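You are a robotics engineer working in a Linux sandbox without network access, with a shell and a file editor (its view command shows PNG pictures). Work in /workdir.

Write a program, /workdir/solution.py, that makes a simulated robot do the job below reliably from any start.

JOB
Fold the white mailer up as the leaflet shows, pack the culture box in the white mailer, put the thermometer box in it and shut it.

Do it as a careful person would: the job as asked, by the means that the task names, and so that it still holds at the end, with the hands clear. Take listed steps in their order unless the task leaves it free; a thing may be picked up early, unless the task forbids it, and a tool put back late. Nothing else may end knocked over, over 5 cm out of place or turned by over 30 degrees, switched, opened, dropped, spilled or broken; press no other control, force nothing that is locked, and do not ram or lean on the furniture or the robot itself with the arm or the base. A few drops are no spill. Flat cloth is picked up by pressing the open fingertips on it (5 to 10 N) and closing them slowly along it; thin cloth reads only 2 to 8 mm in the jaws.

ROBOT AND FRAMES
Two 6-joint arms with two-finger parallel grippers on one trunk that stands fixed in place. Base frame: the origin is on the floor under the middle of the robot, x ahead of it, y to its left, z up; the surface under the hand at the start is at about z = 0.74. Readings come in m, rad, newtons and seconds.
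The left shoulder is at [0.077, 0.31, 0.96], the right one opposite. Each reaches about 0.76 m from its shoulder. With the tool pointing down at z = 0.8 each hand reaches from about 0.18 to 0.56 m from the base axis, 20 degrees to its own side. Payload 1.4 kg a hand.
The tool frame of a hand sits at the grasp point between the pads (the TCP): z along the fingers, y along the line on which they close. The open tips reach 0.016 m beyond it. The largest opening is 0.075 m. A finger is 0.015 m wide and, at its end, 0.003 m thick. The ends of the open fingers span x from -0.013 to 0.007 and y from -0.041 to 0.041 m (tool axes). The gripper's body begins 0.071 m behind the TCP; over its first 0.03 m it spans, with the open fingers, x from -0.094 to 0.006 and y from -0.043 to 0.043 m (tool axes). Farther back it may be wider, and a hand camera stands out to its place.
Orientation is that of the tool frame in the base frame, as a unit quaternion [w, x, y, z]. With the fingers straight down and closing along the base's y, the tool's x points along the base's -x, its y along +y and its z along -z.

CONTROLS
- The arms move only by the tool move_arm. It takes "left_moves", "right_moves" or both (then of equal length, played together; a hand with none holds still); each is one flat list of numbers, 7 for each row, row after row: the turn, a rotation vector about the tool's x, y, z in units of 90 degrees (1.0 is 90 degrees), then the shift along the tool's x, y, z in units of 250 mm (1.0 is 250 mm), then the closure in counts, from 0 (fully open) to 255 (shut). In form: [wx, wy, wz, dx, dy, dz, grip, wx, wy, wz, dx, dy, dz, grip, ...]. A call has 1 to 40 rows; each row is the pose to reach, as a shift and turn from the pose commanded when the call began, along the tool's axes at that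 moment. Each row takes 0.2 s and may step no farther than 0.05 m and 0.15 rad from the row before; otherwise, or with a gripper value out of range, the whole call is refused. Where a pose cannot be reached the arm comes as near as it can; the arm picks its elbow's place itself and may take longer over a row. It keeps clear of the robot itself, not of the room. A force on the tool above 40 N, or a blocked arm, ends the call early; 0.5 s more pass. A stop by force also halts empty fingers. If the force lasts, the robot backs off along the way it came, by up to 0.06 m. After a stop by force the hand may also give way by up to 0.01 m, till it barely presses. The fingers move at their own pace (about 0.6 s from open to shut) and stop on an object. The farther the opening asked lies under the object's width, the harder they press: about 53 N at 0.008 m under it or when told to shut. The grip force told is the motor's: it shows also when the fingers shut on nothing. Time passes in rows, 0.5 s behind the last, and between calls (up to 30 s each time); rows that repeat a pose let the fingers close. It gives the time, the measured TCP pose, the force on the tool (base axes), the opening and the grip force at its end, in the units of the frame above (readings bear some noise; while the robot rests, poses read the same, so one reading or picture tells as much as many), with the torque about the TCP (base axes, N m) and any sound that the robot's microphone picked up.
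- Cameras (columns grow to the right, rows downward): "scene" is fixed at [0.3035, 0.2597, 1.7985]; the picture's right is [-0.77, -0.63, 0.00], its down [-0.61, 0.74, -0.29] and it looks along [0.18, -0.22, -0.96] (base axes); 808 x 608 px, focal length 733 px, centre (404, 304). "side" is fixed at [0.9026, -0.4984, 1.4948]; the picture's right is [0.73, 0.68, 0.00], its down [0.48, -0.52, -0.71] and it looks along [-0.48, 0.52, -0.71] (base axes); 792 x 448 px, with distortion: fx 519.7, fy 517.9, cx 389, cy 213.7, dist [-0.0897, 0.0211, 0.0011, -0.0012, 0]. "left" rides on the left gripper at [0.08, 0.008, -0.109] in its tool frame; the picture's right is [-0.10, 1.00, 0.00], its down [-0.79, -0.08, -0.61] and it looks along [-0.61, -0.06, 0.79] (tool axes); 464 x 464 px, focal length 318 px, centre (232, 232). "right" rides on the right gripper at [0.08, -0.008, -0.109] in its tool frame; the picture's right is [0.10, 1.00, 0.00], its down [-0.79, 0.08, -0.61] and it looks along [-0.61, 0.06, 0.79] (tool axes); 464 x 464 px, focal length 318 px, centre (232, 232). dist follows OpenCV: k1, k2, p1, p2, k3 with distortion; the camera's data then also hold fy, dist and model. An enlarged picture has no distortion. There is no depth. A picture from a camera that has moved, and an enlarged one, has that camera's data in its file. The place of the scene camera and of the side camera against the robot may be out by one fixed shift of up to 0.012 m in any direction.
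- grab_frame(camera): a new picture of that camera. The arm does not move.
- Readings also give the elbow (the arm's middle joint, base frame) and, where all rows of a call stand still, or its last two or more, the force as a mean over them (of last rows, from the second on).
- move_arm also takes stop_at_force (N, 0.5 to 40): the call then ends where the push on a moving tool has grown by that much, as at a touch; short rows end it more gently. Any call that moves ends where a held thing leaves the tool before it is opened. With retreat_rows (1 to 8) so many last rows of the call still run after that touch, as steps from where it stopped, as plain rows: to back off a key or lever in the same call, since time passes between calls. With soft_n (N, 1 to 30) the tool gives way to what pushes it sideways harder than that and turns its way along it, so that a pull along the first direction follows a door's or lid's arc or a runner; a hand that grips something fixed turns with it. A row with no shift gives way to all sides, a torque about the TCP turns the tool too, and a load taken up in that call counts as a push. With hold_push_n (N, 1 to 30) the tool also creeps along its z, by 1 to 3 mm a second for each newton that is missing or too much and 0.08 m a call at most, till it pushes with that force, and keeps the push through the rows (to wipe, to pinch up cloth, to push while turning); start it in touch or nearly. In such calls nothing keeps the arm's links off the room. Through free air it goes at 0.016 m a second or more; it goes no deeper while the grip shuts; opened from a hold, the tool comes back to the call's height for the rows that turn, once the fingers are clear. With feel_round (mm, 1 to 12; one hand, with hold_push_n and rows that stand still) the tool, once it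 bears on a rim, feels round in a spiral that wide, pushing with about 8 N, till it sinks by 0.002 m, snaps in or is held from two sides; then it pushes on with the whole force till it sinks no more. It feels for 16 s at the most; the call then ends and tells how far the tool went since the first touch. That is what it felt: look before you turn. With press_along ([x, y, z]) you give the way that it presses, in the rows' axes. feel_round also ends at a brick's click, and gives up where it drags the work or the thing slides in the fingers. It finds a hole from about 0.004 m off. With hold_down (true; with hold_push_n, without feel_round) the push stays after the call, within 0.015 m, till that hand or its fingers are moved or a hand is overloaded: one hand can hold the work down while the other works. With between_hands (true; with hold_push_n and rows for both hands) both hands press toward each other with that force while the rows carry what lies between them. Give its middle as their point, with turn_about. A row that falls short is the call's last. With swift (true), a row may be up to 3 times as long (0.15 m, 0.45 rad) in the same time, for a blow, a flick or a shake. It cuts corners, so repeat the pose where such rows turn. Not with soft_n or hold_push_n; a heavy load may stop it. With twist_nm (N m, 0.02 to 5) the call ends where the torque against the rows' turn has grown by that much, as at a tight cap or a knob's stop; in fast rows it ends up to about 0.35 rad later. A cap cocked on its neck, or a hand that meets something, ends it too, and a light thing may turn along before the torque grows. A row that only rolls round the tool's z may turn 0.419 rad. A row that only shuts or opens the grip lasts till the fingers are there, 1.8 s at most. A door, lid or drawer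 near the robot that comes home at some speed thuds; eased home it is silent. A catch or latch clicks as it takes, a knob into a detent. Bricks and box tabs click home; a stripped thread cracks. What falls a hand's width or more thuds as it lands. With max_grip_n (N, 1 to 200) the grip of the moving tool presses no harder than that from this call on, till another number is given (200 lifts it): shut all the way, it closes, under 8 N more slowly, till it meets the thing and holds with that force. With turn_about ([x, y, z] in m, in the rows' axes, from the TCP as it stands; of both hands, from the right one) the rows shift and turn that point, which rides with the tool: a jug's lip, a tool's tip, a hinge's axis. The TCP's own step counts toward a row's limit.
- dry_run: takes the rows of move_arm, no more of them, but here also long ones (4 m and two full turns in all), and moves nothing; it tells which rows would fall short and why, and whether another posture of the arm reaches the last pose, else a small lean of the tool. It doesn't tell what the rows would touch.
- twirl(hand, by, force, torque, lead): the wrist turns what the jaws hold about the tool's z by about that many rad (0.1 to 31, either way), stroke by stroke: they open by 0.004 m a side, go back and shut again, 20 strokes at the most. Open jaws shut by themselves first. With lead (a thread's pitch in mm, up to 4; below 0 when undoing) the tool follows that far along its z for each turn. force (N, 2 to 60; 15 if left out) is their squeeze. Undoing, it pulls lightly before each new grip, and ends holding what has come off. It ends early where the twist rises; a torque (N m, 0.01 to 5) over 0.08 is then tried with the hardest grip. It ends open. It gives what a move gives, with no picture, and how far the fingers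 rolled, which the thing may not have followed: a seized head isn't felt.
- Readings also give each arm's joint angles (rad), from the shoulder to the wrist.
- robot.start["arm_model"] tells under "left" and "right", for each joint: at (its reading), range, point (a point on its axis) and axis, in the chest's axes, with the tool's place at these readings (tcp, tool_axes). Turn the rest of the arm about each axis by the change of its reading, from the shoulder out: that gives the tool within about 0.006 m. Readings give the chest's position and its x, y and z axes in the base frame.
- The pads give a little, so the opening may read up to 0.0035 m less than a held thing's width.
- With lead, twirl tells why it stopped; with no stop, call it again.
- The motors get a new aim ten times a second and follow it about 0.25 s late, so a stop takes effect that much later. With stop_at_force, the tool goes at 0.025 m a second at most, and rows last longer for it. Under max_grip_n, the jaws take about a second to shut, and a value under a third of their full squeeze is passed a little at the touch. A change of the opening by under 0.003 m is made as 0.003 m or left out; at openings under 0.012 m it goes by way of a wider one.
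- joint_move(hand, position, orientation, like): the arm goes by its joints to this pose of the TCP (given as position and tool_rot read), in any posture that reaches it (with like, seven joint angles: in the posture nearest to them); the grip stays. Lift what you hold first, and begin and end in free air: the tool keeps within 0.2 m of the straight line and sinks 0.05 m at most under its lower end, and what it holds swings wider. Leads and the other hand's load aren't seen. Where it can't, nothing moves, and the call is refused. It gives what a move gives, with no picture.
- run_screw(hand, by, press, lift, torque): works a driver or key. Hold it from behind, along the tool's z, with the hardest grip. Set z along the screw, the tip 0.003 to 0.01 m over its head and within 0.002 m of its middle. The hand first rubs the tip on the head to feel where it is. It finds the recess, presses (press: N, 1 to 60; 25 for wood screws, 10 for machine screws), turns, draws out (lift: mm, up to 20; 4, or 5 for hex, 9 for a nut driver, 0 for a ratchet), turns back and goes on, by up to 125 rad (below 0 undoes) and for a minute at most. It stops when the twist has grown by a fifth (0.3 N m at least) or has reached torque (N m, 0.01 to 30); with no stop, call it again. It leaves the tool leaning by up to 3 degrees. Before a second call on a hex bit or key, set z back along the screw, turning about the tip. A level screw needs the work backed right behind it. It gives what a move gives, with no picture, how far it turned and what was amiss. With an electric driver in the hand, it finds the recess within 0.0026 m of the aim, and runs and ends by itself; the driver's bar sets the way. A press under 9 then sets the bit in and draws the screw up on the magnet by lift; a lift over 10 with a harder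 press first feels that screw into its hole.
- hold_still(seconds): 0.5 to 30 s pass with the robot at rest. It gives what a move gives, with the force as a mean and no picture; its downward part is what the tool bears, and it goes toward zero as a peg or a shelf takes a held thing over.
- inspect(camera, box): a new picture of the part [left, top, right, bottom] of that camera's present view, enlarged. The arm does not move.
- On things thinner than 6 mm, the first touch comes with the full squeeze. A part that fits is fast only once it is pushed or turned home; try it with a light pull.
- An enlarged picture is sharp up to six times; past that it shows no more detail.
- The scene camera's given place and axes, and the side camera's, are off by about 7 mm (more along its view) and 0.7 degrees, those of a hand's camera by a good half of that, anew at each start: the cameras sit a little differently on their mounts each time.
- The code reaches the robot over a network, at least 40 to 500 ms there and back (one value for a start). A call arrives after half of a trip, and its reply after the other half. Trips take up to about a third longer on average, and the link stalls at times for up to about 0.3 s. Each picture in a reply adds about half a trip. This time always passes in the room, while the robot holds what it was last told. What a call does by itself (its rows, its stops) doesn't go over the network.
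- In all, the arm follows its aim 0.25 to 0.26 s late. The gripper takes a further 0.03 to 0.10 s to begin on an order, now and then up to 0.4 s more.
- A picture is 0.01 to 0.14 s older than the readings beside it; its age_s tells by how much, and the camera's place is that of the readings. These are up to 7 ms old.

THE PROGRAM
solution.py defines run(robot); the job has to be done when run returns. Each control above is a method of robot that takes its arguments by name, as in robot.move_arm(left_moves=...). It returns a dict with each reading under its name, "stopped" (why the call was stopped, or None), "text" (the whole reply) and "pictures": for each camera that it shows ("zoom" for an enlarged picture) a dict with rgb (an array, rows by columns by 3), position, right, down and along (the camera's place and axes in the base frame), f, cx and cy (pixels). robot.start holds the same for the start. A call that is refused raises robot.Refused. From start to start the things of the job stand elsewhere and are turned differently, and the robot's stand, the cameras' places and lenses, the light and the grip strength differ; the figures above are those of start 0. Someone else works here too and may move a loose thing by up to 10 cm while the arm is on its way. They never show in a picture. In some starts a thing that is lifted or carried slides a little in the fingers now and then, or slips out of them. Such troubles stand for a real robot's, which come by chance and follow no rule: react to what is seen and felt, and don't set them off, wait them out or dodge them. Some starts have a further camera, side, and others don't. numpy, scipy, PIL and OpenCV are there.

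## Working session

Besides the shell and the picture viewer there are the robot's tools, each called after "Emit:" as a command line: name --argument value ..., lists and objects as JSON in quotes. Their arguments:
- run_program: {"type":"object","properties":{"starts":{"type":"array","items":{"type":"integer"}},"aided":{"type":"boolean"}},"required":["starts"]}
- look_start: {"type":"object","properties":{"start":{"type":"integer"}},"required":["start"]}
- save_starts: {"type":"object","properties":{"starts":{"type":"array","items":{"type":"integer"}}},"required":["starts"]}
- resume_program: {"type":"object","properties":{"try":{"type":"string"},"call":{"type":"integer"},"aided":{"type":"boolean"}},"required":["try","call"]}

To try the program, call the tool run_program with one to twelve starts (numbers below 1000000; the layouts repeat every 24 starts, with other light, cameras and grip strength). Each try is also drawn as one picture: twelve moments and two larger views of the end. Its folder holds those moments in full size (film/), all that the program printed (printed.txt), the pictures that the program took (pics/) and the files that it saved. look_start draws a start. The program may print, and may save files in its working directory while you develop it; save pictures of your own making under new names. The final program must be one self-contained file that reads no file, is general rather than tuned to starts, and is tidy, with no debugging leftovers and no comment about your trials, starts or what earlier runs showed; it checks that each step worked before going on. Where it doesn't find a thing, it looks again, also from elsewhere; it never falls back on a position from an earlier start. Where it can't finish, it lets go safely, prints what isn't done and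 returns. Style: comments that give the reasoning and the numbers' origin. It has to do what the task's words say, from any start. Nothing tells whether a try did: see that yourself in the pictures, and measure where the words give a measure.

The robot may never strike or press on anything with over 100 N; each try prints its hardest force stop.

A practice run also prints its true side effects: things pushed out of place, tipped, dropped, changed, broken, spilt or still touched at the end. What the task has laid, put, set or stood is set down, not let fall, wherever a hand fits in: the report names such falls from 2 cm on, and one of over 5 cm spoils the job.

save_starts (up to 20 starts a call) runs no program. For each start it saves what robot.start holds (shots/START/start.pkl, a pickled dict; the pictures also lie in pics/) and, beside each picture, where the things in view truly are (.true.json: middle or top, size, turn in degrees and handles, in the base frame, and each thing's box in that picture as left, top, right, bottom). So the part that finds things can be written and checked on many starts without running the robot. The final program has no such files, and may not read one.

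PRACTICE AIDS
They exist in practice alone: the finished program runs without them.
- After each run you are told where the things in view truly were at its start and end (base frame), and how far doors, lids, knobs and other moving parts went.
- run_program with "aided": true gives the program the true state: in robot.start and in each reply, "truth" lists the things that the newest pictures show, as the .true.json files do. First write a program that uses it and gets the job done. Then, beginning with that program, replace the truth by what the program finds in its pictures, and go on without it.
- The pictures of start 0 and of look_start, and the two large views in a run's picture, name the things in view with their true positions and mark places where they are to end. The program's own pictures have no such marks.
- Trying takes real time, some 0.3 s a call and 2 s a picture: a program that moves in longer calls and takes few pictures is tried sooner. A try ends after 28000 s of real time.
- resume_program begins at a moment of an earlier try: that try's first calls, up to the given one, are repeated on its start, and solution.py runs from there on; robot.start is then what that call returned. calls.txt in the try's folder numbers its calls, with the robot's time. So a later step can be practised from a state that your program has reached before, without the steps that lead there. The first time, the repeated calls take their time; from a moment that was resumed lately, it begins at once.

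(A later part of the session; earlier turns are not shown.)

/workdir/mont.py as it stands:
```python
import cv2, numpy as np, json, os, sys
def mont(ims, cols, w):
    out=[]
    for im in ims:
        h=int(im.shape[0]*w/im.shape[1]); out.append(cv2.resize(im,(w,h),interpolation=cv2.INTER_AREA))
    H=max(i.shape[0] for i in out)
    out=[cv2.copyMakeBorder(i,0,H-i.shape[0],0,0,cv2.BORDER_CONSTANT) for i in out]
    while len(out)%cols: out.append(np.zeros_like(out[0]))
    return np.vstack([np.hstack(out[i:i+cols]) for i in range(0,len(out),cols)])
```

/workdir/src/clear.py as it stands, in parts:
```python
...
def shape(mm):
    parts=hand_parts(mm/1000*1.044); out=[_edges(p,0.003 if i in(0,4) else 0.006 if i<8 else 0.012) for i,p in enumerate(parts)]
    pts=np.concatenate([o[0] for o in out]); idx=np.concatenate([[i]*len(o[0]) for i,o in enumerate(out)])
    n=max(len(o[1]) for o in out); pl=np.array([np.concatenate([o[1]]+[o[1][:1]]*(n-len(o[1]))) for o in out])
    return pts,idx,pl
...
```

View /workdir/runs/100_start251/film.png

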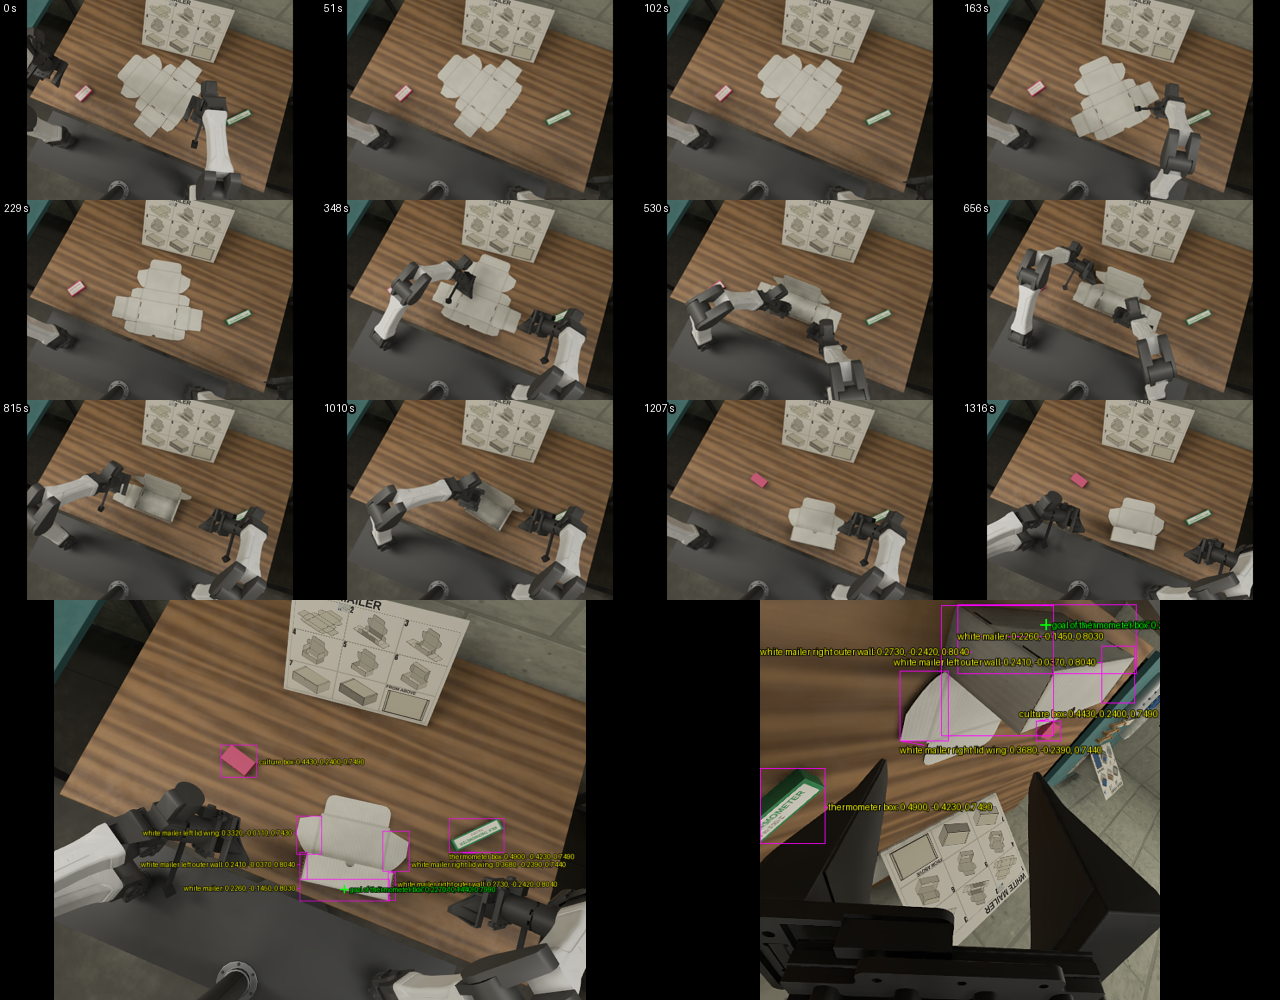

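```bash
cd /workdir && cat src/j_pack.py src/l_job.py
```

```text
from i_plan import *

# ---------------------------------------------------------------- the boxes
# A grip is (degrees by which the hand leans towards its camera, m from the box's middle to the tips).
# In the mailer the hand has to lean by 25 degrees, for the fingers' backs to clear the walls; the
# long box is held a little off its middle, where the fingers come down beside the culture box.
PACKING_GRIPS = {CULTURE: [(25, 0.0)], THERMOMETER: [(25, 0.013)]}
# On the open table any lean will do that keeps the camera and the fingers' backs off it.
FREE_GRIPS = [(lean, 0.0) for lean in (25, 10, 38, -5, -20)]
# The boxes are light cartons; this holds them and leaves no dent.
BOX_GRIP = 14
# The side wall is 67 mm high; the rest is for a box that sags in the fingers.
OVER_WALL = 92


def grip_on(name, lean, along):
    """The tool's pose in the frame of a box: camera towards its +x, fingertips 5 mm above its underside."""
    r = frame(turn(EY, np.radians(lean)) @ -EZ, EX)
    return pose(r, [along, 0, 0.005 - SIZES[name][2] / 2] - TIP_Z * r[:, 2])


def heading_of(t):
    return np.arctan2(t[1, 0], t[0, 0])


class Packer(Closer):
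    """Finds the two boxes, moves them about, and packs them."""

    def __init__(self, robot):
        super().__init__(robot)
        self.boxes, self.packed, self.astray, self.grip = {}, [], [], None

    def spot(self, name, pic, camera):
        """Note where a picture shows a box, if it shows over half of its outline."""
        t, length, share = seek_box(tinted(pic, name, self.white[camera]), name, self.panels())
        found = share > 0.8 and length > 1.1 * SIZES[name][:2].sum() and 0.1 < t[0, 3] < 0.85 and abs(t[1, 3]) < 0.7
        self.trace_box(name, pic, camera, t, length, share)
        if found:
            self.boxes[name] = t
        return found

    def hand_for(self, name):
        return "left" if self.boxes[name][1, 3] > self.base[1, 3] else "right"

    def find_box(self, name, first):
        """Look for a box from above, with the hand named first and then the other, and with the scene camera."""
        for hand in (first, OTHER[first]):
            for x, y in ((0.28, 0.33), (0.42, 0.36), (0.26, 0.47), (0.3, 0.17)):
                if self.spot(name, self.overview(hand, x, y), hand):
                    return
            self.park(hand)
            if self.spot(name, self.scene_picture(), "scene"):
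                return
        raise Trouble("the %s is not to be seen" % name)

    def in_mailer(self, name):
        return np.all(np.abs(apply(inv(self.base), self.boxes[name][:3, 3])[:2]) < (SIDE_X, FRONT_Y))

    def carried(self, hand, grip, start, end):
        """The best way for a box from one pose on the table to another, held just clear of the
        table and turning either way round: the arm's least ease on it, and the box's poses."""
        ways, change = [], wrap(heading_of(end) - heading_of(start))
        for angle in (change, change - np.sign(change) * 2 * np.pi):
            n = int(max(abs(angle) / 0.25, apart(start, end)[0] / 0.05)) + 1
            way = [pose(turn(EZ, s * angle) @ start[:3, :3], start[:3, 3] + s * (end - start)[:3, 3] + 0.012 * EZ)
                   for s in np.linspace(0, 1, n + 1)]
            ease = min(0.25, *(self.arms[hand].ease(t @ grip) for t in [start, end] + way))
            ways.append((ease - 0.01 * abs(angle), way))
        return max(ways, key=lambda way: way[0])

    def best_grip(self, name, hand, start, end, grips):
        """The easiest way to take a box that gets it from start to end: the ease, the grip, and the
        box's pose, which may be either way round."""
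        options = []
        for grip in (grip_on(name, *numbers) for numbers in grips):
            for t in (start, slid(start, [np.pi, 0, 0])):
                # The camera has to clear the folded mailer.
                x, y, _ = apply(inv(self.base) @ t @ grip, HAND_BODY).T
                fouls = self.degrees("front") > 40 and np.any((np.abs(x) < 0.16) & (y > -0.075) & (y < 0.1))
                options.append((self.carried(hand, grip, t, end)[0] - fouls, grip, t))
        return max(options, key=lambda option: option[0])

    def poking(self, hand, points):
        """Aims with the lowest corner of the shut fingers at these points, as upright as the arm
        reaches with ease, and rolled or leant so that the hand clears the trunk."""
        arm = self.arms[hand]

        def steepest(point, roll):
            for pitch in range(0, 71, 2):
                t = aimed(hand, point, pitch, 0, roll)
                if arm.motor_angles(t)[1] > 0.13:
                    break
            for _ in range(7):
                if arm.trunk_gap(t) < 0.03:
                    t = about(point, EY, 0.05) @ t
            return Aim(t, 0).shifted((point[2] - apply(t, hand_parts(0)[0])[:, 2].min()) * EZ)

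        # Slanted, the fingertip lies lower with its narrow side along the slant.
        slanted = np.abs(flat(points) - SHOULDERS[hand]).max() > 0.43
        return max(([steepest(point, roll) for point in points] for roll in [0, -45, 45, -90, 90][::-1 if slanted else 1]),
                   key=lambda aims: min(0.1, *(arm.ease(aim.t) for aim in aims)))

    def nudge(self, name, hand):
        """Push a box that no grip reaches towards the middle of the arm's reach."""
        t = self.boxes[name]
        wanted = on_table(SHOULDERS[hand] + 0.34 + 0.05j * SIDE[hand]) - t[:3, 3]
        axis = int(abs(wanted @ t[:3, 1]) > 0.7 * abs(wanted @ t[:3, 0]))
        way = t[:3, axis] * np.sign(wanted @ t[:3, axis])
        behind = on_table(flat(t[:3, 3])) - way * (SIZES[name][axis] / 2 + 0.026) + 0.006 * EZ
        aims = self.poking(hand, behind + np.linspace(0, 0.11, 4)[:, None] * way)
        self.follow(0, **{hand: self.flight(hand, aims[0].shifted(0.06 * EZ))})
        self.arrive(hand, aims[0])
        self.go(hand, *aims[1:], step=0.008)
        self.go(hand, aims[-1].shifted(0.06 * EZ - 0.01 * way), step=0.02, rest=0)

    def pick(self, name, hand, end, grips):
        """Grip a box so that it can be carried to end. Returns its pose as it was gripped."""
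        arm, width = self.arms[hand], SIZES[name][1]
        for _ in range(6):
            ease, self.grip, t = self.best_grip(name, hand, self.boxes[name], end, grips)
            if ease < 0.02:
                need(grips is FREE_GRIPS, "the %s cannot be packed from where it lies" % name)
                self.nudge(name, hand)
                self.find_box(name, hand)
                continue
            aim = Aim(t @ self.grip, min(OPEN, width + 0.026))
            self.follow(4, **{hand: self.flight(hand, aim.shifted(0.06 * EZ))})
            # The box may have been moved since it was seen.
            if not self.spot(name, self.hand_picture(hand), hand):
                self.go(hand, aim.shifted(0.12 * EZ), step=0.02, rest=0)
                self.find_box(name, hand)
                continue
            seen = min((slid(self.boxes[name], [flip, 0, 0]) for flip in (0, np.pi)), key=lambda s: apart(s, t)[1])
            if apart(seen, t)[0] > 0.015 or apart(seen, t)[1] > 0.15:
                continue
            aim = Aim(seen @ self.grip, aim.gap)
            self.arrive(hand, aim.shifted(0.02 * EZ))
            self.arrive(hand, aim, step=0.007)
            need(arm.miss()[2] > -0.007, "a finger has come down on the %s" % name)
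            arm.grip_limit = BOX_GRIP
            self.go(hand, Aim(aim.t, 0), rest=6)
            self.rep(hand, "gripped")
            need(abs(1.044 * arm.opening - width) < 0.006 or self.fake, "the %s is not between the fingers" % name)
            arm.carrying = True
            return seen
        raise Trouble("the %s cannot be gripped where it lies" % name)

    def sits_well(self, name, hand):
        """Whether a box is still in the fingers as it was gripped, or else has slid down or tilted."""
        arm = self.arms[hand]
        need(abs(1.044 * arm.opening - SIZES[name][1]) < 0.008, "the %s has slipped out" % name)
        pic, nominal = self.hand_picture(hand), arm.true_pose() @ inv(self.grip)
        t, length, share = fit_box([filled(tinted(pic, name, self.white[hand]))], name, nominal, self.panels(), HELD)
        self.trace_box(name, pic, "held", t, length, share, nominal)
        slide = apply(inv(t), arm.tip()) - apply(inv(nominal), arm.tip())
        well = share > 0.8 and abs(slide[0]) < 0.012 and slide[2] < 0.0065 and apart(t, nominal)[1] < 0.13
        if well:
            self.grip = pose(None, slide[0] * EX) @ self.grip
        return well

    def box_aim(self, name, t, tipped=0.0):
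        """The aim that puts a box at t, or tipped to the mailer's front by some degrees with its lowest corner at that height."""
        box = about(t[:3, 3], self.base[:3, 0], np.radians(tipped)) @ t
        box[2, 3] += corners_of(name, t)[:, 2].min() - corners_of(name, box)[:, 2].min()
        return Aim(box @ self.grip, 0)

    def carry(self, name, hand, end, grips):
        """Take a box to a pose just above end."""
        start = self.pick(name, hand, end, grips)
        aims = [self.box_aim(name, t) for t in self.carried(hand, self.grip, start, end)[1]]
        self.go(hand, aims[0], step=0.005, rest=0)
        self.go(hand, *aims, step=0.016, rest=2)

    def set_down(self, name, hand, aim, room):
        """Lower a box till it stands, and open by room (m) on each side."""
        arm = self.arms[hand]
        self.go(hand, aim, aim.pushing(-2 * EZ), step=0.008, rest=2)
        self.rep(hand, "set down")
        need(arm.miss()[2] > -0.02, "the %s has come down on something" % name)
        arm.carrying = False
        self.go(hand, Aim(aim.t, arm.opening + 2 * room), rest=2)
        arm.grip_limit = 200

    def put_on_table(self, name, hand, t):
        self.set_down(name, hand, self.box_aim(name, t), 0.01)
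        self.go(hand, self.arms[hand].goal.shifted(0.06 * EZ), step=0.016, rest=0)
        self.boxes[name] = t

    def move_box(self, name, end):
        hand = self.hand_for(name)
        self.carry(name, hand, end, FREE_GRIPS)
        self.put_on_table(name, hand, end)

    def berth(self, name, side, x, y, z, base=None):
        """A box's pose in the mailer's frame, from its underside's middle (mm), for the hand of this side."""
        place = np.array([side * x, y, z]) / 1000 + SIZES[name][2] / 2 * EZ
        return (self.base if base is None else base) @ pose(turn(EZ, (1 - side) * np.pi / 2), place)

    def beside(self, name, side, z=0, base=None):
        """Where a box is brought before it is lifted over the side wall."""
        return self.berth(name, side, 135 + 500 * SIZES[name][0], -12, z, base)

    def hoist(self, name, hand):
        """Bring a box up beside the wall. One that has slid in the fingers is set down and gripped anew."""
        side = SIDE_OF[hand]
        for _ in range(4):
            self.carry(name, hand, self.beside(name, side), PACKING_GRIPS[name])
            if self.sits_well(name, hand):
                self.go(hand, self.box_aim(name, self.beside(name, side, OVER_WALL)), step=0.016, rest=2)
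                if self.sits_well(name, hand):
                    return
            self.put_on_table(name, hand, self.beside(name, side))
        raise Trouble("the %s keeps sliding in the fingers" % name)

    def pack(self, name):
        """The culture box goes to the back of the floor and the thermometer box before it."""
        hand = self.hand_for(name)
        side, arm = SIDE_OF[hand], self.arms[hand]
        # The way down, as (x, y, z in mm, degrees tipped). The farther back a box goes, the
        # more the hand has to lean to the front, to keep its wrist off the upright lid.
        if name == CULTURE:
            way = [(29, -5, OVER_WALL, 6), (29, -5, 80, 8), (29, 19, 26, 20), (29, 27, 3, 22)]
        else:
            y = np.clip(1000 * apply(inv(self.base), corners_of(CULTURE, self.boxes[CULTURE]))[:, 1].min() - 20, -23, -17)
            way = [(6, -20, OVER_WALL, 2), (6, y - 3, 26, 3), (6, y - 2, 16, 3), (6, y + 1, 3, 3.5)]

        def aims():
            return [self.box_aim(name, self.berth(name, side, *key[:3]), key[3]) for key in way]

        self.hoist(name, hand)
        self.go(hand, aims()[0], step=0.016, rest=2)
        # The mailer may have been moved meanwhile.
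        self.look()
        self.arrive(hand, *aims()[:-1])
        self.set_down(name, hand, aims()[-1], 0.003)
        self.go(hand, self.backed(arm.goal, 78), step=0.012, rest=0)
        self.travel(side, self.aside(side, arm.goal), self.ready(side))

    def peer_in(self, name, hand):
        """Whether a hand's camera sees a box from over its side wall."""
        side = SIDE_OF[hand]
        self.travel(side, self.at(side, (60, -25, 130), (22, 30, -90), 75))
        self.go(hand, self.arms[hand].goal, rest=2)
        found = self.spot(name, self.hand_picture(hand), hand)
        self.travel(side, self.ready(side))
        return found

    def look_for(self, name):
        """Find the mailer again, and a box: in it first, and else on the table. Notes whether it is packed."""
        hand = self.hand_for(name)
        self.look()
        # The nearer side wall hides part of a box from the hand that packed it.
        if not (self.peer_in(name, OTHER[hand]) or self.peer_in(name, hand)):
            self.find_box(name, hand)
            for side in HAND_AT:
                self.travel(side, self.ready(side))
        if self.in_mailer(name):
            self.packed.append(name)

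    def look_inside(self):
        """Note the boxes that lie where a wing comes down, 89 mm from the middle, and on which side."""
        self.look()
        self.astray = []
        for name in SIZES:
            for _ in range(2):
                side = 1 if apply(inv(self.base), self.boxes[name][:3, 3])[0] > 0 else -1
                need(self.peer_in(name, HAND_AT[-side]) or self.peer_in(name, HAND_AT[side]), "the %s is not to be seen" % name)
                # Seen from the far side, a box's end reads about 3 mm too far out.
                if (side * apply(inv(self.base), corners_of(name, self.boxes[name]))[:, 0]).max() > 0.089:
                    self.astray.append((name, side))
                if side * apply(inv(self.base), self.boxes[name][:3, 3])[0] > -0.01:
                    break

    def draw_in(self, name, side):
        """No finger fits between a box and the side wall, so one drags it by its top, while the other hand backs the mailer."""
        hand, along = HAND_AT[side], -side * self.base[:3, 0]
        stop = self.at(-side, (111, 0, 14), (50, 6, -90))
        self.travel(-side, self.backed(stop, 50))
        self.arrive(OTHER[hand], stop)
        y = 1000 * apply(inv(self.base), corners_of(name, self.boxes[name]))[:, 1].min() + 14
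        start, end = (self.at(side, (x, y, 21), (29, 36 + 0.7 * y, -90)) for x in (45, 27))
        self.travel(side, self.backed(start, 80))
        self.arrive(hand, self.backed(start, 8))
        self.go(hand, start, start.pushing(-5 * EZ), step=0.006)
        self.go(hand, end.pushing(2.5 * along - 5 * EZ), step=0.004, rest=2)
        self.go(hand, end, step=0.006)
        self.leave(side, 80)
        self.leave(-side, 50)
from k_push import *


# ------------------------------------------------------------------ the job
class Job(Arranger):
    """The steps in their order; each is checked in pictures, and repeated if it has not worked."""

    def __init__(self, robot):
        super().__init__(robot)
        self.shut = False

    def withdraw(self, hand):
        """Stop pushing, set down what the hand carries, open it, and draw it back from the work."""
        arm = self.arms[hand]
        self.resume(hand)
        while arm.carrying and arm.opening > 0.02 and arm.miss()[2] > -0.006 and arm.goal.tip()[2] > TABLE + 0.012:
            self.go(hand, arm.goal.shifted(-0.008 * EZ), rest=2)
        arm.carrying, arm.grip_limit = False, 200
        self.go(hand, Aim(arm.goal.t, min(OPEN, arm.opening + 0.02)))
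        if self.degrees("front") < 10:
            self.go(hand, self.backed(arm.goal, 70 * (lowest(arm.goal.t) < TABLE + 0.05)), step=0.02, rest=0)
            self.park(hand)
        elif lowest(arm.goal.t) < TABLE + 0.14:
            self.leave(SIDE_OF[hand], 70)
        else:
            self.travel(SIDE_OF[hand], self.aside(SIDE_OF[hand], arm.goal), self.ready(SIDE_OF[hand]))

    def let_go(self):
        """After a mishap the hand that works goes first, and the one that holds the work down last."""
        for hand in sorted(HANDS, key=lambda hand: np.linalg.norm(self.arms[hand].goal.push)):
            for _ in range(3):
                try:
                    self.withdraw(hand)
                    break
                except (Trouble, self.robot.Refused):
                    self.take_over(hand)

    def attempt(self, what, action):
        """Whether an action went through without a mishap."""
        try:
            action()
            return True
        except (Trouble, self.robot.Refused) as trouble:
            print("While %s: %s" % (what, trouble))
            self.let_go()
            return False

    def step(self, what, done, work, check, tries=3, enough=None):
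        """Work and check till a step is done. If it never is, the job goes on only if that is enough."""
        for _ in range(tries):
            if done():
                return
            self.attempt(what, work)
            need(self.attempt(what, check) or self.attempt(what, check), "the outcome of %s cannot be seen" % what)
        need((enough or done)(), "%s did not come right in %d tries" % (what, tries))

    def put_aside(self, name, swept=()):
        self.step("moving the %s aside" % name, lambda: self.better_place(name, swept) is None,
                  lambda: self.move_box(name, self.better_place(name, swept)),
                  lambda: (self.find_box(name, self.hand_for(name)), self.park(self.hand_for(name))), enough=lambda: True)

    def lay_out(self):
        self.map_table()
        swept = self.swept()
        for name in SIZES:
            self.put_aside(name, swept)
        self.push_into_place()

    def push_into_place(self):
        self.step("laying the blank out", self.laid_out, self.push_blank, self.find_blank, 16, lambda: self.laid_out(2))
        for side in HAND_AT:
            self.travel(side, self.ready(side))
        self.look()

    def fold(self, what, done, work, check, tries=3, enough=None):
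        """A step at the mailer, which is first put back if it has been shoved or moved."""
        def placed_work():
            if self.degrees("front") < 45 and not self.laid_out(2):
                self.park(*HANDS)
                self.push_into_place()
            elif self.degrees("front") > 70 and self.degrees("lid") < 25 and not 5 < self.degrees("back") < 27:
                self.step("putting the mailer back", lambda: self.laid_out(1.2), self.drag_mailer, self.look, 2, lambda: True)
            work()

        self.step(what, done, placed_work, check, tries, enough)

    def fold_walls(self):
        def ears(ear, wall):
            return [((ear, side), -60, 20) for side in HAND_AT if self.degrees(wall) > 45]

        self.fold("raising the front wall", lambda: self.degrees("front") > 79, self.raise_front,
                  lambda: self.look(("front", 0, 110), *ears("front ear", "front")), 4, lambda: self.degrees("front") > 70)
        self.fold("lifting the lid", lambda: self.degrees("back") > 27, self.lift_lid,
                  lambda: self.look(("back", 0, 60), (("wing", 1), 0, 60), tips=(0, 7, 14, 21)), 4)
        self.fold("raising the back wall", lambda: self.degrees("back") > 79, self.raise_back,
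                  lambda: self.look(("back", 0, 110), ("lid", -20, 40), (("wing", 1), 0, 45), *ears("back ear", "back")),
                  4, lambda: self.degrees("back") > 70)
        self.goal = BEST_X

    def fold_in_ears(self):
        for side in HAND_AT:
            self.fold("folding the ears in", lambda: not self.loose_ears(side), lambda: self.fold_ears(side),
                      lambda: self.look((("front ear", side), -50, 110), (("back ear", side), -50, 110)))

    def fold_sides(self):
        for side in HAND_AT:
            self.fold("folding a side wall", lambda: self.latched(side), lambda: self.fold_side(side),
                      lambda: self.look_at_side(side), 6)

    def pack_box(self, name):
        def work():
            self.put_aside(name)
            self.pack(name)

        self.fold("packing the " + name, lambda: name in self.packed, work, lambda: self.look_for(name), 5)

    def fold_flaps(self):
        self.attempt("looking into the mailer", self.look_inside)
        self.fold("making room for the wings", lambda: not self.astray, lambda: self.draw_in(*self.astray[0]),
                  self.look_inside, 4, lambda: True)
        self.fold("folding the tuck", lambda: self.felt_home("tuck"), self.fold_tuck, self.look)
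        for side in HAND_AT:
            self.fold("folding a wing", lambda: self.degrees("wing", side) > 84, lambda: self.fold_wing(side),
                      lambda: self.look((("wing", side), 0, 120)))

    def look_at_lid(self):
        """A lid that has not caught springs back to about 55 degrees, with the tuck in plain view."""
        shape = self.look(("lid", -5, 92), guesses=[{"lid": lid, "tuck": tuck} for lid, tuck in ((55, 55), (55, 66), (55, 97), (25, 66), (10, 66))])
        self.shut = self.degrees("lid") > 86 and min(self.seen_through(shape, lid) for lid in (58, 70, 80)) > 0.5
        if not self.shut and self.degrees("lid") > 86:
            self.expect("lid", 1, 55)
            self.expect("tuck", 1, 62)

    def close(self):
        self.fold("shutting the lid", lambda: self.shut, self.shut_lid, self.look_at_lid, 4)
        self.park(*HANDS)

    def stages(self):
        return [("finding the blank", self.survey), ("laying the work out", self.lay_out),
                ("raising the front and back walls", self.fold_walls), ("folding the ears in", self.fold_in_ears),
                ("folding the side walls", self.fold_sides), ("packing the culture box", lambda: self.pack_box(CULTURE)),
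                ("packing the thermometer box", lambda: self.pack_box(THERMOMETER)),
                ("folding the tuck and the wings", self.fold_flaps), ("shutting the lid", self.close)]


def run(robot):
    job = Job(robot)
    stages = job.stages()
    for k, (_, stage) in enumerate(stages):
        try:
            stage()
        except (Trouble, robot.Refused) as trouble:
            job.let_go()
            print("Stopped: %s. Not done: %s." % (trouble, ", ".join(name for name, _ in stages[k:])))
            return
    print("The mailer is folded, packed and shut.")
```

```bash
cd /workdir && python -c "
import cv2,sys
from mont import mont
ims=[cv2.imread('runs/100_start251/'+n+'.jpg') for n in ['look_022','look_032','look_033']]
print([i.shape for i in ims])
import numpy as np
w=max(i.shape[1] for i in ims)
cv2.imwrite('v/a.png',np.vstack([cv2.copyMakeBorder(i,0,0,0,w-i.shape[1],0) for i in ims]))
"; grep -n "^5[3-6][0-9] \|^4[89][0-9] " runs/100_start251/trace.txt | cut -c1-230 | head -80; cat src/c_shape.py; sed -n 1,400p src/f_moves.py
```

```text
[(464, 1544, 3), (464, 1544, 3), (464, 1544, 3)]
395:481 pick137 l[-440,-77,28] m[-0,-0,3] p[0,0,0] F[0,0,2] w75/0 | 
396:482 pick137 l[-439,-77,27] m[1,-1,2] p[0,0,0] F[0,1,2] w75/0 | 
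397:483 pick138 l[-439,-76,6] m[0,0,1] p[0,0,0] F[0,0,1] w75/0 | 
398:484 pick141 l[-439,-78,5] m[1,-1,-0] p[0,0,0] F[1,0,2] w51/9 | 
399:485 carry171 l[-439,-77,16] m[1,-0,-1] p[0,0,0] F[-0,-0,-2] w51/10 | 
400:486 carry172 l[-178,-12,17] m[-1,-0,-0] p[0,0,0] F[-0,-3,1] w50/14 | 
401:488 set_down177 l[-179,-13,15] m[-2,-1,10] p[0,0,-2] F[-2,-2,14] w50/14 | 
402:489 set_down181 l[-179,-15,3] m[-1,-3,-2] p[0,0,0] F[-1,-0,3] w70/0 | 
403:490 put_on_table186 l[-178,-9,66] m[-0,3,1] p[0,0,0] F[0,0,-1] w70/0 | 
404:491 withdraw19 l[-179,-12,67] m[-1,-3,1] p[0,0,0] F[-0,1,-2] w75/0 | 
405:492 leave184 l[-206,-6,131] m[2,4,1] p[0,0,0] F[0,0,-1] w75/0 | 
406:493 leave185 l[-242,-44,168] m[-2,1,-2] p[0,0,0] F[-1,3,-1] w75/0 | 
407:494 withdraw19 r[240,-45,171] m[0,-1,-0] p[0,0,0] F[-2,-2,0] w75/0 | 
408:495 withdraw26 r[240,-45,171] m[0,0,1] p[0,0,0] F[1,3,1] w75/0 | 
409:499 peer_in242 r[59,-26,130] m[-1,-1,0] p[0,0,0] F[2,-2,0] w75/0 | 
435:530 overview118 l[-332,-113,241] m[-3,0,1] p[0,0,0] F[-2,-1,-2] w75/0 | 
436:532 park60 l[-551,-191,210] m[-1,-0,0] p[0,0,0] F[3,-2,-1] w75/0 | 
437:533 pick127 l[-338,-11,67] m[-1,1,2] p[0,0,0] F[-1,2,-0] w75/0 | 
438:535 pick137 l[-336,-13,27] m[-0,2,2] p[0,0,0] F[-0,1,2] w75/0 | 
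439:536 pick137 l[-336,-12,26] m[0,2,1] p[0,0,0] F[1,-0,2] w75/0 | 
440:537 pick137 l[-336,-13,26] m[-0,2,1] p[0,0,0] F[1,1,1] w75/0 | 
441:538 pick138 l[-336,-13,6] m[-0,1,1] p[0,0,0] F[-1,0,2] w75/0 | 
442:539 pick141 l[-336,-14,6] m[0,1,1] p[0,0,0] F[-0,0,2] w51/13 | 
443:540 carry171 l[-335,-16,16] m[1,-1,-1] p[0,0,0] F[1,-1,-3] w51/13 | 
444:541 carry172 l[-179,-13,18] m[-2,-1,1] p[0,0,0] F[-1,-2,-0] w51/13 | 
445:543 hoist209 l[-178,-12,96] m[-2,-0,-1] p[0,0,0] F[-1,-0,-2] w51/12 | 
446:545 pack231 l[-30,-5,99] m[-2,0,-0] p[0,0,0] F[-2,-2,-1] w51/13 | 
447:553 pack234 l[-10,43,76] m[18,22,36] p[0,0,0] F[-1,-3,13] w52/11 | tL=87 iL=92 X=416 Y=-101 yaw=-108
448:554 pack234 l[-9,43,76] m[19,22,36] p[0,0,0] F[-1,-3,14] w52/11 | oL=90
449:555 pack234 l[-10,43,76] m[19,23,36] p[0,0,0] F[-1,-3,14] w52/12 | 
450:556 set_down177 l[1,71,77] m[29,42,60] p[0,0,-2] F[-1,-6,20] w52/10 | X=436 Y=-119 yaw=-112
451:557 withdraw19 r[251,-2,171] m[1,-0,0] p[0,0,0] F[1,2,-1] w75/0 | 
452:558 withdraw26 r[241,-47,169] m[1,-2,-1] p[0,0,0] F[2,3,-1] w75/0 | 
453:559 withdraw17 l[4,77,82] m[4,6,13] p[0,0,0] F[-1,-2,6] w52/11 | X=439 Y=-122
454:560 withdraw19 l[6,87,88] m[5,16,19] p[0,0,0] F[-1,-1,3] w71/0 | Y=-125
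455:561 leave184 l[-33,40,123] m[3,2,5] p[0,0,0] F[2,3,-2] w71/0 | Y=-123
456:562 leave185 l[-240,-45,168] m[-0,0,-2] p[0,0,0] F[1,-3,-0] w75/0 | 
from c_see import *

# ------------------------------------------------ the mailer, partly folded
NAMES = list(PANELS)


def lineage(name):
    """A panel and those between it and the floor."""
    return [] if name is None else [name] + lineage(PANELS[name][0])


# MOVED[i, j]: crease j carries panel i.
MOVED = np.array([[crease in lineage(name) for crease in CREASES] for name in NAMES])


def blank_map():
    """Which panel covers each square millimetre of the flat blank (-1 for none)."""
    grid = np.stack(np.meshgrid(np.arange(-320, 320), np.arange(-320, 320), indexing="ij"), -1) / 1000 + 0.0005
    labels = np.full(grid.shape[:2], -1)
    for i, name in enumerate(NAMES):
        labels[inside(PANELS[name][3], grid)] = i
    for slot in SLOTS:
        labels[inside(slot, grid)] = -1
    return labels


BLANK_MAP = blank_map()


def panel_under(pts):
    cells = np.clip(np.floor(pts * 1000) + 320, 0, 639).astype(int)
    return BLANK_MAP[cells[..., 0], cells[..., 1]]


def panel_edges(step=0.005):
    """Points on all panels' edges: place, outward normal, panel, and whether the edge is a cut."""
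    found = [along_outline(PANELS[name][3], step) + (i,) for i, name in enumerate(NAMES)]
    found += [along_outline(slot, step) + (0,) for slot in SLOTS]
    pts, out = (np.concatenate([f[k] for f in found]) for k in (0, 1))
    owner = np.concatenate([np.full(len(f[0]), f[2]) for f in found])
    kin = np.array([[PANELS[a][0] == b or PANELS[b][0] == a or a == b for b in NAMES] + [False] for a in NAMES])
    return np.c_[pts, np.zeros(len(pts))], np.c_[out, np.zeros(len(pts))], owner, ~kin[owner, panel_under(pts + 0.002 * out)]


EDGE_AT, EDGE_OUT, EDGE_OWNER, EDGE_CUT = panel_edges()


def board_depth(pic, poses, uv):
    """How deep in the picture the nearest board lies at these pixels (inf for none)."""
    cameras = np.linalg.inv(poses) @ pic.pose
    rays = np.c_[(uv - pic.centre) / pic.f, np.ones(len(uv))] @ cameras[:, :3, :3].transpose(0, 2, 1)
    eyes = cameras[:, None, :3, 3]
    depth = (np.clip(eyes[..., 2], 0, BOARD) - eyes[..., 2]) / (rays[..., 2] + 1e-12)
    hit = panel_under(eyes[..., :2] + depth[..., None] * rays[..., :2]) == np.arange(len(NAMES))[:, None]
    return np.where(hit & (depth > 0), depth, np.inf).min(0)


def expected_steps(pic, base, angles):
    """Where a picture should step from white board to dark: to the table, or to a cut edge,
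    which shows the brown flutes. Gives points, pixels, normals towards the dark, and panels."""
    poses = panel_poses(base, angles)
    poses = np.array([poses[name] for name in NAMES])
    r, eye = poses[EDGE_OWNER, :3, :3], pic.pose[:3, 3]
    middle = np.einsum("nij,nj->ni", r, EDGE_AT + EZ * BOARD / 2) + poses[EDGE_OWNER, :3, 3]
    out = np.einsum("nij,nj->ni", r, EDGE_OUT)
    face = r[:, :, 2] * np.sign(np.sum(r[:, :, 2] * (eye - middle), 1))[:, None]
    near, far = middle + face * BOARD / 2, middle - face * BOARD / 2
    uv, n = picture_normals(pic, near, out - 0.05 * face * np.sign(np.sum(out * (eye - middle), 1))[:, None],
                            np.cross(face, out))
    far_uv = pic.project(far)
    width = np.maximum(np.sum((far_uv - uv) * n, 1), 0)
    within, beyond = board_depth(pic, poses, np.r_[uv - 2.5 * n, uv + (width[:, None] + 2.5) * n]).reshape(2, -1)
    shown = (np.minimum(within, beyond) > (near - eye) @ pic.pose[:3, 2] - 0.006) & pic.usable(uv)
    band = EDGE_CUT & (width > 1.5)
    first = shown & np.isfinite(within) & (band | np.isinf(beyond) & (EDGE_CUT | (width < 1.5)))
    second = shown & band & np.isfinite(beyond)
    third = shown & ~EDGE_CUT & (width >= 1.5) & np.isinf(beyond)
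    return (np.r_[near[first], far[second | third]], np.r_[uv[first], far_uv[second | third]],
            np.r_[n[first], (n * np.where(second, -1, 1)[:, None])[second | third]],
            np.r_[EDGE_OWNER[first], EDGE_OWNER[second | third]])


def step_strength(pic, uv, n, slack=1.5):
    """1 where a clear step to the dark lies within slack pixels, down to 0 where there is none."""
    if not len(uv):
        return np.zeros(0)
    offsets = np.arange(-slack - 1.5, slack + 1.51, 1.0)
    v = sample(pic.blue, uv[:, None] + offsets[None, :, None] * n[:, None])
    return np.clip(((v[:, :-3] - v[:, 3:]) / (v[:, :-3] + 25)).max(1) / 0.2, 0, 1)


def fit_shape(pics, base, angles, give, reaches=(12, 6, 3, 3)):
    """Slide the mailer and turn its creases, each by about its give (rad) at most, till it fits the
    pictures. The first camera is taken as exact; the others, on the hands, may give a little."""
    start = np.array([angles.get(name, 0.0) for name in CREASES])
    a, count = start.copy(), 3 + len(CREASES)
    pics = [copy.copy(pic) for pic in pics]
    sigma = np.r_[0.1, 0.02, 0.02, [give[name] for name in CREASES], np.tile([0.005] * 3 + [0.0015] * 3, len(pics) - 1)]
    given = np.zeros(len(sigma) - count)
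    for reach in reaches:
        poses = panel_poses(base, dict(zip(CREASES, a)))
        pivots = np.array([base[:3, 3]] + [apply(poses[name], PANELS[name][1]) for name in CREASES])
        axes = np.array([EZ] + [poses[name][:3, :3] @ PANELS[name][2] for name in CREASES])
        rows, misses = [np.zeros((0, len(sigma)))], [[]]
        for k, pic in enumerate(pics):
            pts, uv, n, owner = expected_steps(pic, base, dict(zip(CREASES, a)))
            if len(pts) < 10:
                continue
            seen, ok = seek_rim(pic, uv, n, reach)
            ways = np.zeros((len(pts), len(sigma), 3))
            swings = np.cross(axes, pts[:, None] - pivots)
            ways[:, 0], ways[:, 1:3], ways[:, 3:count] = swings[:, 0], base[:3, :2].T, swings[:, 1:] * MOVED[owner][..., None]
            if k:
                own = count + 6 * (k - 1)
                ways[:, own:own + 3] = np.cross(pts[:, None] - pic.pose[:3, 3], pic.pose[:3, :3].T)
                ways[:, own + 3:own + 6] = -pic.pose[:3, :3].T
            rows.append(np.sum((pic.project(pts[:, None] + 1e-4 * ways) - uv[:, None]) * n[:, None], 2)[ok] / 1e-4)
            misses.append(np.sum((seen - uv) * n, 1)[ok])
        j, miss = np.concatenate(rows), np.concatenate(misses)
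        scale, x = max(0.7, reach / 4), np.zeros(len(sigma))
        for _ in range(4):
            # Points on one edge err together, so each counts as if it were 3 times less sure.
            w = 1 / (1 + ((miss - j @ x) / scale) ** 2) / (3 * scale) ** 2
            x = np.linalg.solve(j.T @ (w[:, None] * j) + np.diag(sigma ** -2),
                                j.T @ (w * miss) + np.r_[0, 0, 0, start - a, -given] / sigma ** 2)
        base, a, given = slid(base, x), a + x[3:count], given + x[count:]
        for pic, v in zip(pics[1:], x[count:].reshape(-1, 6)):
            pic.pose = pic.pose @ twist(v)
    return Shape(pics, base, dict(zip(CREASES, a)))


class Shape:
    """A pose of the mailer with its creases' angles, and how well the pictures bear it out."""

    def __init__(self, pics, base, angles, slack=1.5):
        self.pics, self.base, self.angles = pics, base, angles
        steps = [expected_steps(pic, base, angles) for pic in pics]
        self.owner = np.concatenate([s[3] for s in steps])
        self.strength = np.concatenate([step_strength(pic, s[1], s[2], slack) for pic, s in zip(pics, steps)])
        self.score = np.sum(self.strength - 0.5)

    def share(self, *names):
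        """The share of these panels' edges (of all, if none is named) that the pictures show."""
        mine = np.isin(self.owner, [NAMES.index(name) for name in names or NAMES])
        return self.strength[mine].sum() / max(mine.sum(), 5)

    def searched(self, give, crease, low, high):
        """The best fit with one crease anywhere between two angles (degrees)."""
        tried = np.radians(np.arange(low, high + 1, 1.5 if crease in ("back", "lid") else 3))
        scores = np.array([Shape(self.pics, self.base, {**self.angles, crease: a}, 3).score for a in tried])
        padded = np.r_[-np.inf, scores, -np.inf]
        peaks = sorted(np.flatnonzero((scores >= padded[:-2]) & (scores > padded[2:])), key=lambda i: -scores[i])
        fits = [fit_shape(self.pics, self.base, {**self.angles, crease: tried[i]}, give) for i in peaks[:2]]
        return max([self] + fits, key=lambda shape: shape.score)
from e_survey import *


# ------------------------------------------------------ moves at the mailer
# Places are given in mm in the mailer's frame and for its right half (x > 0), which
# the right hand serves; with side = -1 they are mirrored for the left hand.
HAND_AT = {1: "right", -1: "left"}
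SIDE_OF = {"right": 1, "left": -1}
PRESS = (0, 0, -20)
# How far a crease may be off its expected angle (rad): unbroken or latched, and once worked on.
FIRM, LOOSE = 0.01, 0.1
# The share of its fold that a crease keeps when it is let go.
SET = 0.56


def attitude(side, lean, bearing, roll):
    """Tool axes in the mailer's frame, from degrees. The hand leans towards its own side
    (bearing 0) or the front (90); its camera faces the front (roll 0) or the middle (90)."""
    lean, bearing, roll = np.radians([lean, bearing, roll])
    axis = [np.sin(bearing), side * np.cos(bearing), 0]
    return turn(axis, lean) @ turn(EZ, -side * roll) @ frame(-EZ, -EY)


def tipping(angle):
    """The floor's front raised about the back wall's crease."""
    return about(FRONT_Y * EY, -EX, angle)


def levelled(base):
    """Where the floor comes to lie when it is pressed down."""
    base = base @ tipping(-np.arcsin(base[2, 1]))
    return pose(turn(EZ, np.arctan2(base[1, 0], base[0, 0])), [*base[:2, 3], TABLE])


def of(panel, side):
    """The name of a panel on one side."""
    return panel if panel in PANELS else (panel, side)


class Mover(Survey):
    """Keeps track of the mailer's place and creases, and moves the hands in its frame."""

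    def __init__(self, robot):
        super().__init__(robot)
        self.angles = dict.fromkeys(CREASES, 0.0)
        self.give = dict.fromkeys(CREASES, FIRM)

    def degrees(self, crease, side=1):
        return np.degrees(self.angles[of(crease, side)])

    def expect(self, crease, side, degrees, give=LOOSE):
        self.angles[of(crease, side)], self.give[of(crease, side)] = np.radians(degrees), give

    def felt_home(self, crease, side=1):
        """Whether a crease is known by touch or sound to be folded."""
        return self.give[of(crease, side)] == FIRM and self.degrees(crease, side) > 45

    def panels(self):
        return np.array(list(panel_poses(self.base, self.angles).values()))

    def pictures(self):
        """The mailer as the scene camera and both hands see it."""
        corners = np.concatenate(panel_corners(self.base, self.angles))
        return [self.scene_picture(corners, 25)] + [self.hand_picture(hand) for hand in HANDS]

    def look(self, *searches, guesses=(), tips=()):
        """Measure the mailer anew, with both hands clear of it. Each search is (crease, least,
        most degrees) for a crease that has been worked on, and each guess gives the degrees of
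        several creases that might have come to rest so; the rest is followed up from where it was.
        tips are degrees by which a lid that lies on the table might have tipped the floor up."""
        for hand, arm in self.arms.items():
            if arm.jolted:
                self.take_over(hand)
        for crease in [search[0] for search in searches] + [crease for guess in guesses for crease in guess]:
            self.give[crease] = LOOSE
        # A wall that is up but not yet latched sags whenever it is jogged.
        sags = [(wall, self.degrees(wall) - 27, min(96, self.degrees(wall) + 12)) for wall in ("back", "front")
                if self.give[wall] == LOOSE and self.degrees(wall) > 40 and wall not in [s[0] for s in searches]]

        def fitted():
            pics = self.pictures()
            starts = [self.angles] + [{**self.angles, **{c: np.radians(v) for c, v in g.items()}} for g in guesses]
            starts = [(self.base, start) for start in starts] + [
                (self.base @ tipping(a), {**self.angles, "back": a}) for a in np.radians(tips)]
            best = max((fit_shape(pics, *start, self.give, (20, 12, 6, 3, 3)) for start in starts), key=lambda fit: fit.score)
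            for search in sags + list(searches):
                best = best.searched(self.give, *search)
            return best

        shape = fitted()
        if shape.share() < 0.65:
            self.base = find_mailer(self.scene_picture(), self.base, self.angles, 45)
            shape = max(shape, fitted(), key=lambda fit: fit.share())
        self.base = levelled(shape.base)
        need(shape.share() > 0.45, "the mailer does not look as it should")
        self.angles.update({crease: a for crease, a in shape.angles.items() if self.give[crease] == LOOSE})
        return shape

    def at(self, side, point, posture, gap=0, finger=0, push=(0, 0, 0)):
        """An aim with a fingertip at point. finger 0 is the middle between the tips, 1 the
        finger that is nearer the mailer's middle at roll 0, and -1 the other."""
        mirror = np.array([side, 1, 1])
        r = attitude(side, *posture) if np.ndim(posture) == 1 else posture
        y = side * finger * 0.522 * gap / 1000
        tip = mirror * np.asarray(point, float) / 1000
        return Aim(self.base @ pose(r, tip - r @ [0, y, TIP_Z]), gap / 1000, self.base[:3, :3] @ (mirror * push), y)

    def tip_at(self, hand):
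        """Where the fingertip that a hand works with is, in the mailer's frame (m)."""
        return apply(inv(self.base), self.arms[hand].tip())

    def arc(self, side, panel, creases, keys, finger=0):
        """Aims that keep a fingertip behind a panel while creases fold.

        Each key is (angle, place, posture, opening, push), with place and push as they would be
        in the flat blank; a push of one number is square to the panel.
        """
        keys = np.array([np.hstack([*key[1:4], key[4] * (1 if np.ndim(key[4]) else EZ), key[0]]) for key in keys], float)
        mirror, aims = np.array([side, 1, 1]), []
        for a, b in zip(keys, keys[1:]):
            n = int(np.abs(b - a)[10:].sum() / 8) + 1
            for k in (a + (b - a) * i / n for i in range(bool(aims), n + 1)):
                angles = {**self.angles, **{of(crease, side): np.radians(v) for crease, v in zip(creases, k[10:])}}
                t = panel_poses(np.eye(4), angles)[of(panel, side)]
                aims.append(self.at(side, 1000 * mirror * apply(t, mirror * k[:3] / 1000), k[3:6], k[6], finger,
                                    mirror * (t[:3, :3] @ (mirror * k[7:10]))))
                aims[-1].angles, aims[-1].axes = angles, self.base[:3, :3] @ t[:3, :3]
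        return aims

    def sweep(self, side, aims, most=6, backer=None, limit=0.028):
        """Push along an arc. The arm gives 5 mm for each newton, so after every few aims the
        push is corrected, by most newtons at most, for what the fingertip lags behind; while
        it lags by over 5 mm, the arc waits for it, and at limit (m) it is given up. A backer
        is a hand that holds the work and has to push back as hard."""
        hand, extra = HAND_AT[side], np.zeros(3)
        arm = self.arms[hand]
        holding = self.arms[backer].goal if backer else None
        for k in list(range(0, len(aims), 2)) + [len(aims) - 1]:
            part = aims[k:k + 2]
            axes = part[-1].axes
            for _ in range(3):
                paths = {hand: through(arm.goal, [aim.pushing(aim.push + aim.axes @ extra) for aim in part])}
                if backer:
                    paths[backer] = [holding.pushing(holding.push - aim.push * [0.8, 0.8, 0]) for aim in paths[hand]]
                self.follow(**paths)
                self.trace(hand, axes)
                spent = np.linalg.norm(extra) > 0.95 * most
                extra += 0.6 * axes.T @ arm.shortfall()
                extra *= min(1, most / (np.linalg.norm(extra) + 1e-9))
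                lag = axes[:, 2] @ arm.miss()
                if lag < 0.005 or spent:
                    break
                part = part[-1:]
            need(lag < limit, "the %s hand is held up" % hand)

    def ready(self, side):
        """Where a hand waits: beside the mailer, clear of all its flaps."""
        return self.at(side, (240, -45, 170), (45, 10, -10), 75)

    def travel(self, side, *aims):
        """Through free air by way of these aims."""
        hand, path = HAND_AT[side], []
        for aim in aims:
            path += self.swing(hand, aim, path[-1] if path else None)
        self.follow(0, **{hand: path})

    def backed(self, aim, by):
        """An aim drawn back along its fingers."""
        return aim.shifted(-by / 1000 * aim.t[:3, 2])

    def hold(self, side, point, posture, height=80):
        """Press a flat panel to the table."""
        hand, aim = HAND_AT[side], self.at(side, point, posture)
        self.travel(side, self.aside(side, self.backed(aim, height)), self.backed(aim, height))
        self.go(hand, self.backed(aim, 12), step=0.02, rest=0)
        self.go(hand, aim, aim.pushing(PRESS), step=0.007)
        # A call is stopped at 40 N; short of that, the harder the better.
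        self.go(hand, aim.pushing(PRESS - np.clip(32 - self.reply[hand + "_force"][2], -8, 15) * EZ))

    def leave(self, side, height=80):
        """Draw a hand back along its fingers and take it aside."""
        hand = HAND_AT[side]
        aim = self.arms[hand].goal.pushing(0)
        self.go(hand, aim, self.backed(aim, height), step=0.02, rest=0)
        self.travel(side, self.aside(side, self.arms[hand].goal), self.ready(side))

    def aside(self, side, aim):
        """An aim moved up and out of the mailer, where the hand can turn without meeting the lid."""
        x, y, z = 1000 * apply(inv(self.base), aim.tip())
        aim = aim.shifted(self.base[:3, :3] @ [side * max(0, 150 - side * x), 0, max(0, 110 - z)] / 1000)
        while self.margin(side, aim) < min(0.08, self.margin(side, self.ready(side)) - 0.01):
            aim = aim.towards(self.ready(side), 0.15)
        return aim

    def margin(self, side, aim):
        return self.arms[HAND_AT[side]].motor_angles(aim.t)[1]

    def crack(self, side, point, outward, span, lean, roll, to=40):
        """Break a crease of the flat blank with one hand.

        Nothing fits under flat board. So one fingertip presses at point, just inside the
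        crease, and the other closes on the flap's edge. The hand then rolls about the first
        tip, and the second pad lifts the edge by friction.
        """
        hand = HAND_AT[side]
        arm = self.arms[hand]
        outward = np.array([side * outward[0], outward[1], 0])
        upright = attitude(side, lean, 90 * abs(outward[0]), roll)
        finger = -side * np.sign(upright[:, 1] @ outward)

        def pinch(degrees, gap, squeeze=0, push=(0, 0, -22)):
            rolled = turn(np.cross(outward, EZ), np.radians(degrees)) @ upright
            aim = self.at(side, (*point, 3), rolled, gap, finger, push)
            aim.gap -= squeeze / 1000
            return aim

        # Rolled by -3.5 degrees, the outer tip is down on the table, 3 mm under the inner one.
        start = pinch(-3.5, 75).pushing(0)
        self.travel(side, start.shifted(0.07 * EZ))
        self.arrive(hand, start.shifted(0.01 * EZ), step=0.02)
        self.go(hand, start, pinch(-3.5, 75, push=(0, 0, -8)), step=0.005)
        # The edge takes about 2.5 N to lift and the inner tip slips at 11 N (friction is 0.5).
        arm.grip_limit = 9
        gap = span / 1.044 - 1.5
        self.go(hand, pinch(-3.5, gap, push=(0, 0, -8)), rest=3)
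        self.go(hand, pinch(-3.5, gap), pinch(-3.5, gap, 12), rest=2)
        gap = 1000 * arm.opening
        # The edge comes 3 mm nearer to the inner tip as it rises, and that tip slips into the crease.
        self.go(hand, pinch(-3.5, gap, 12), pinch(3, gap, 12), step=0.002, rest=0)
        self.go(hand, pinch(to, gap - 3, 17), step=0.008)
        self.rep(hand, "rolled")
        arm.grip_limit = 200
        self.go(hand, pinch(to, 75), pinch(to, 75).pushing(0), pinch(to / 2, 75).shifted(0.04 * EZ),
                start.shifted(0.08 * EZ), step=0.016, rest=0)
        self.travel(side, self.ready(side))
```

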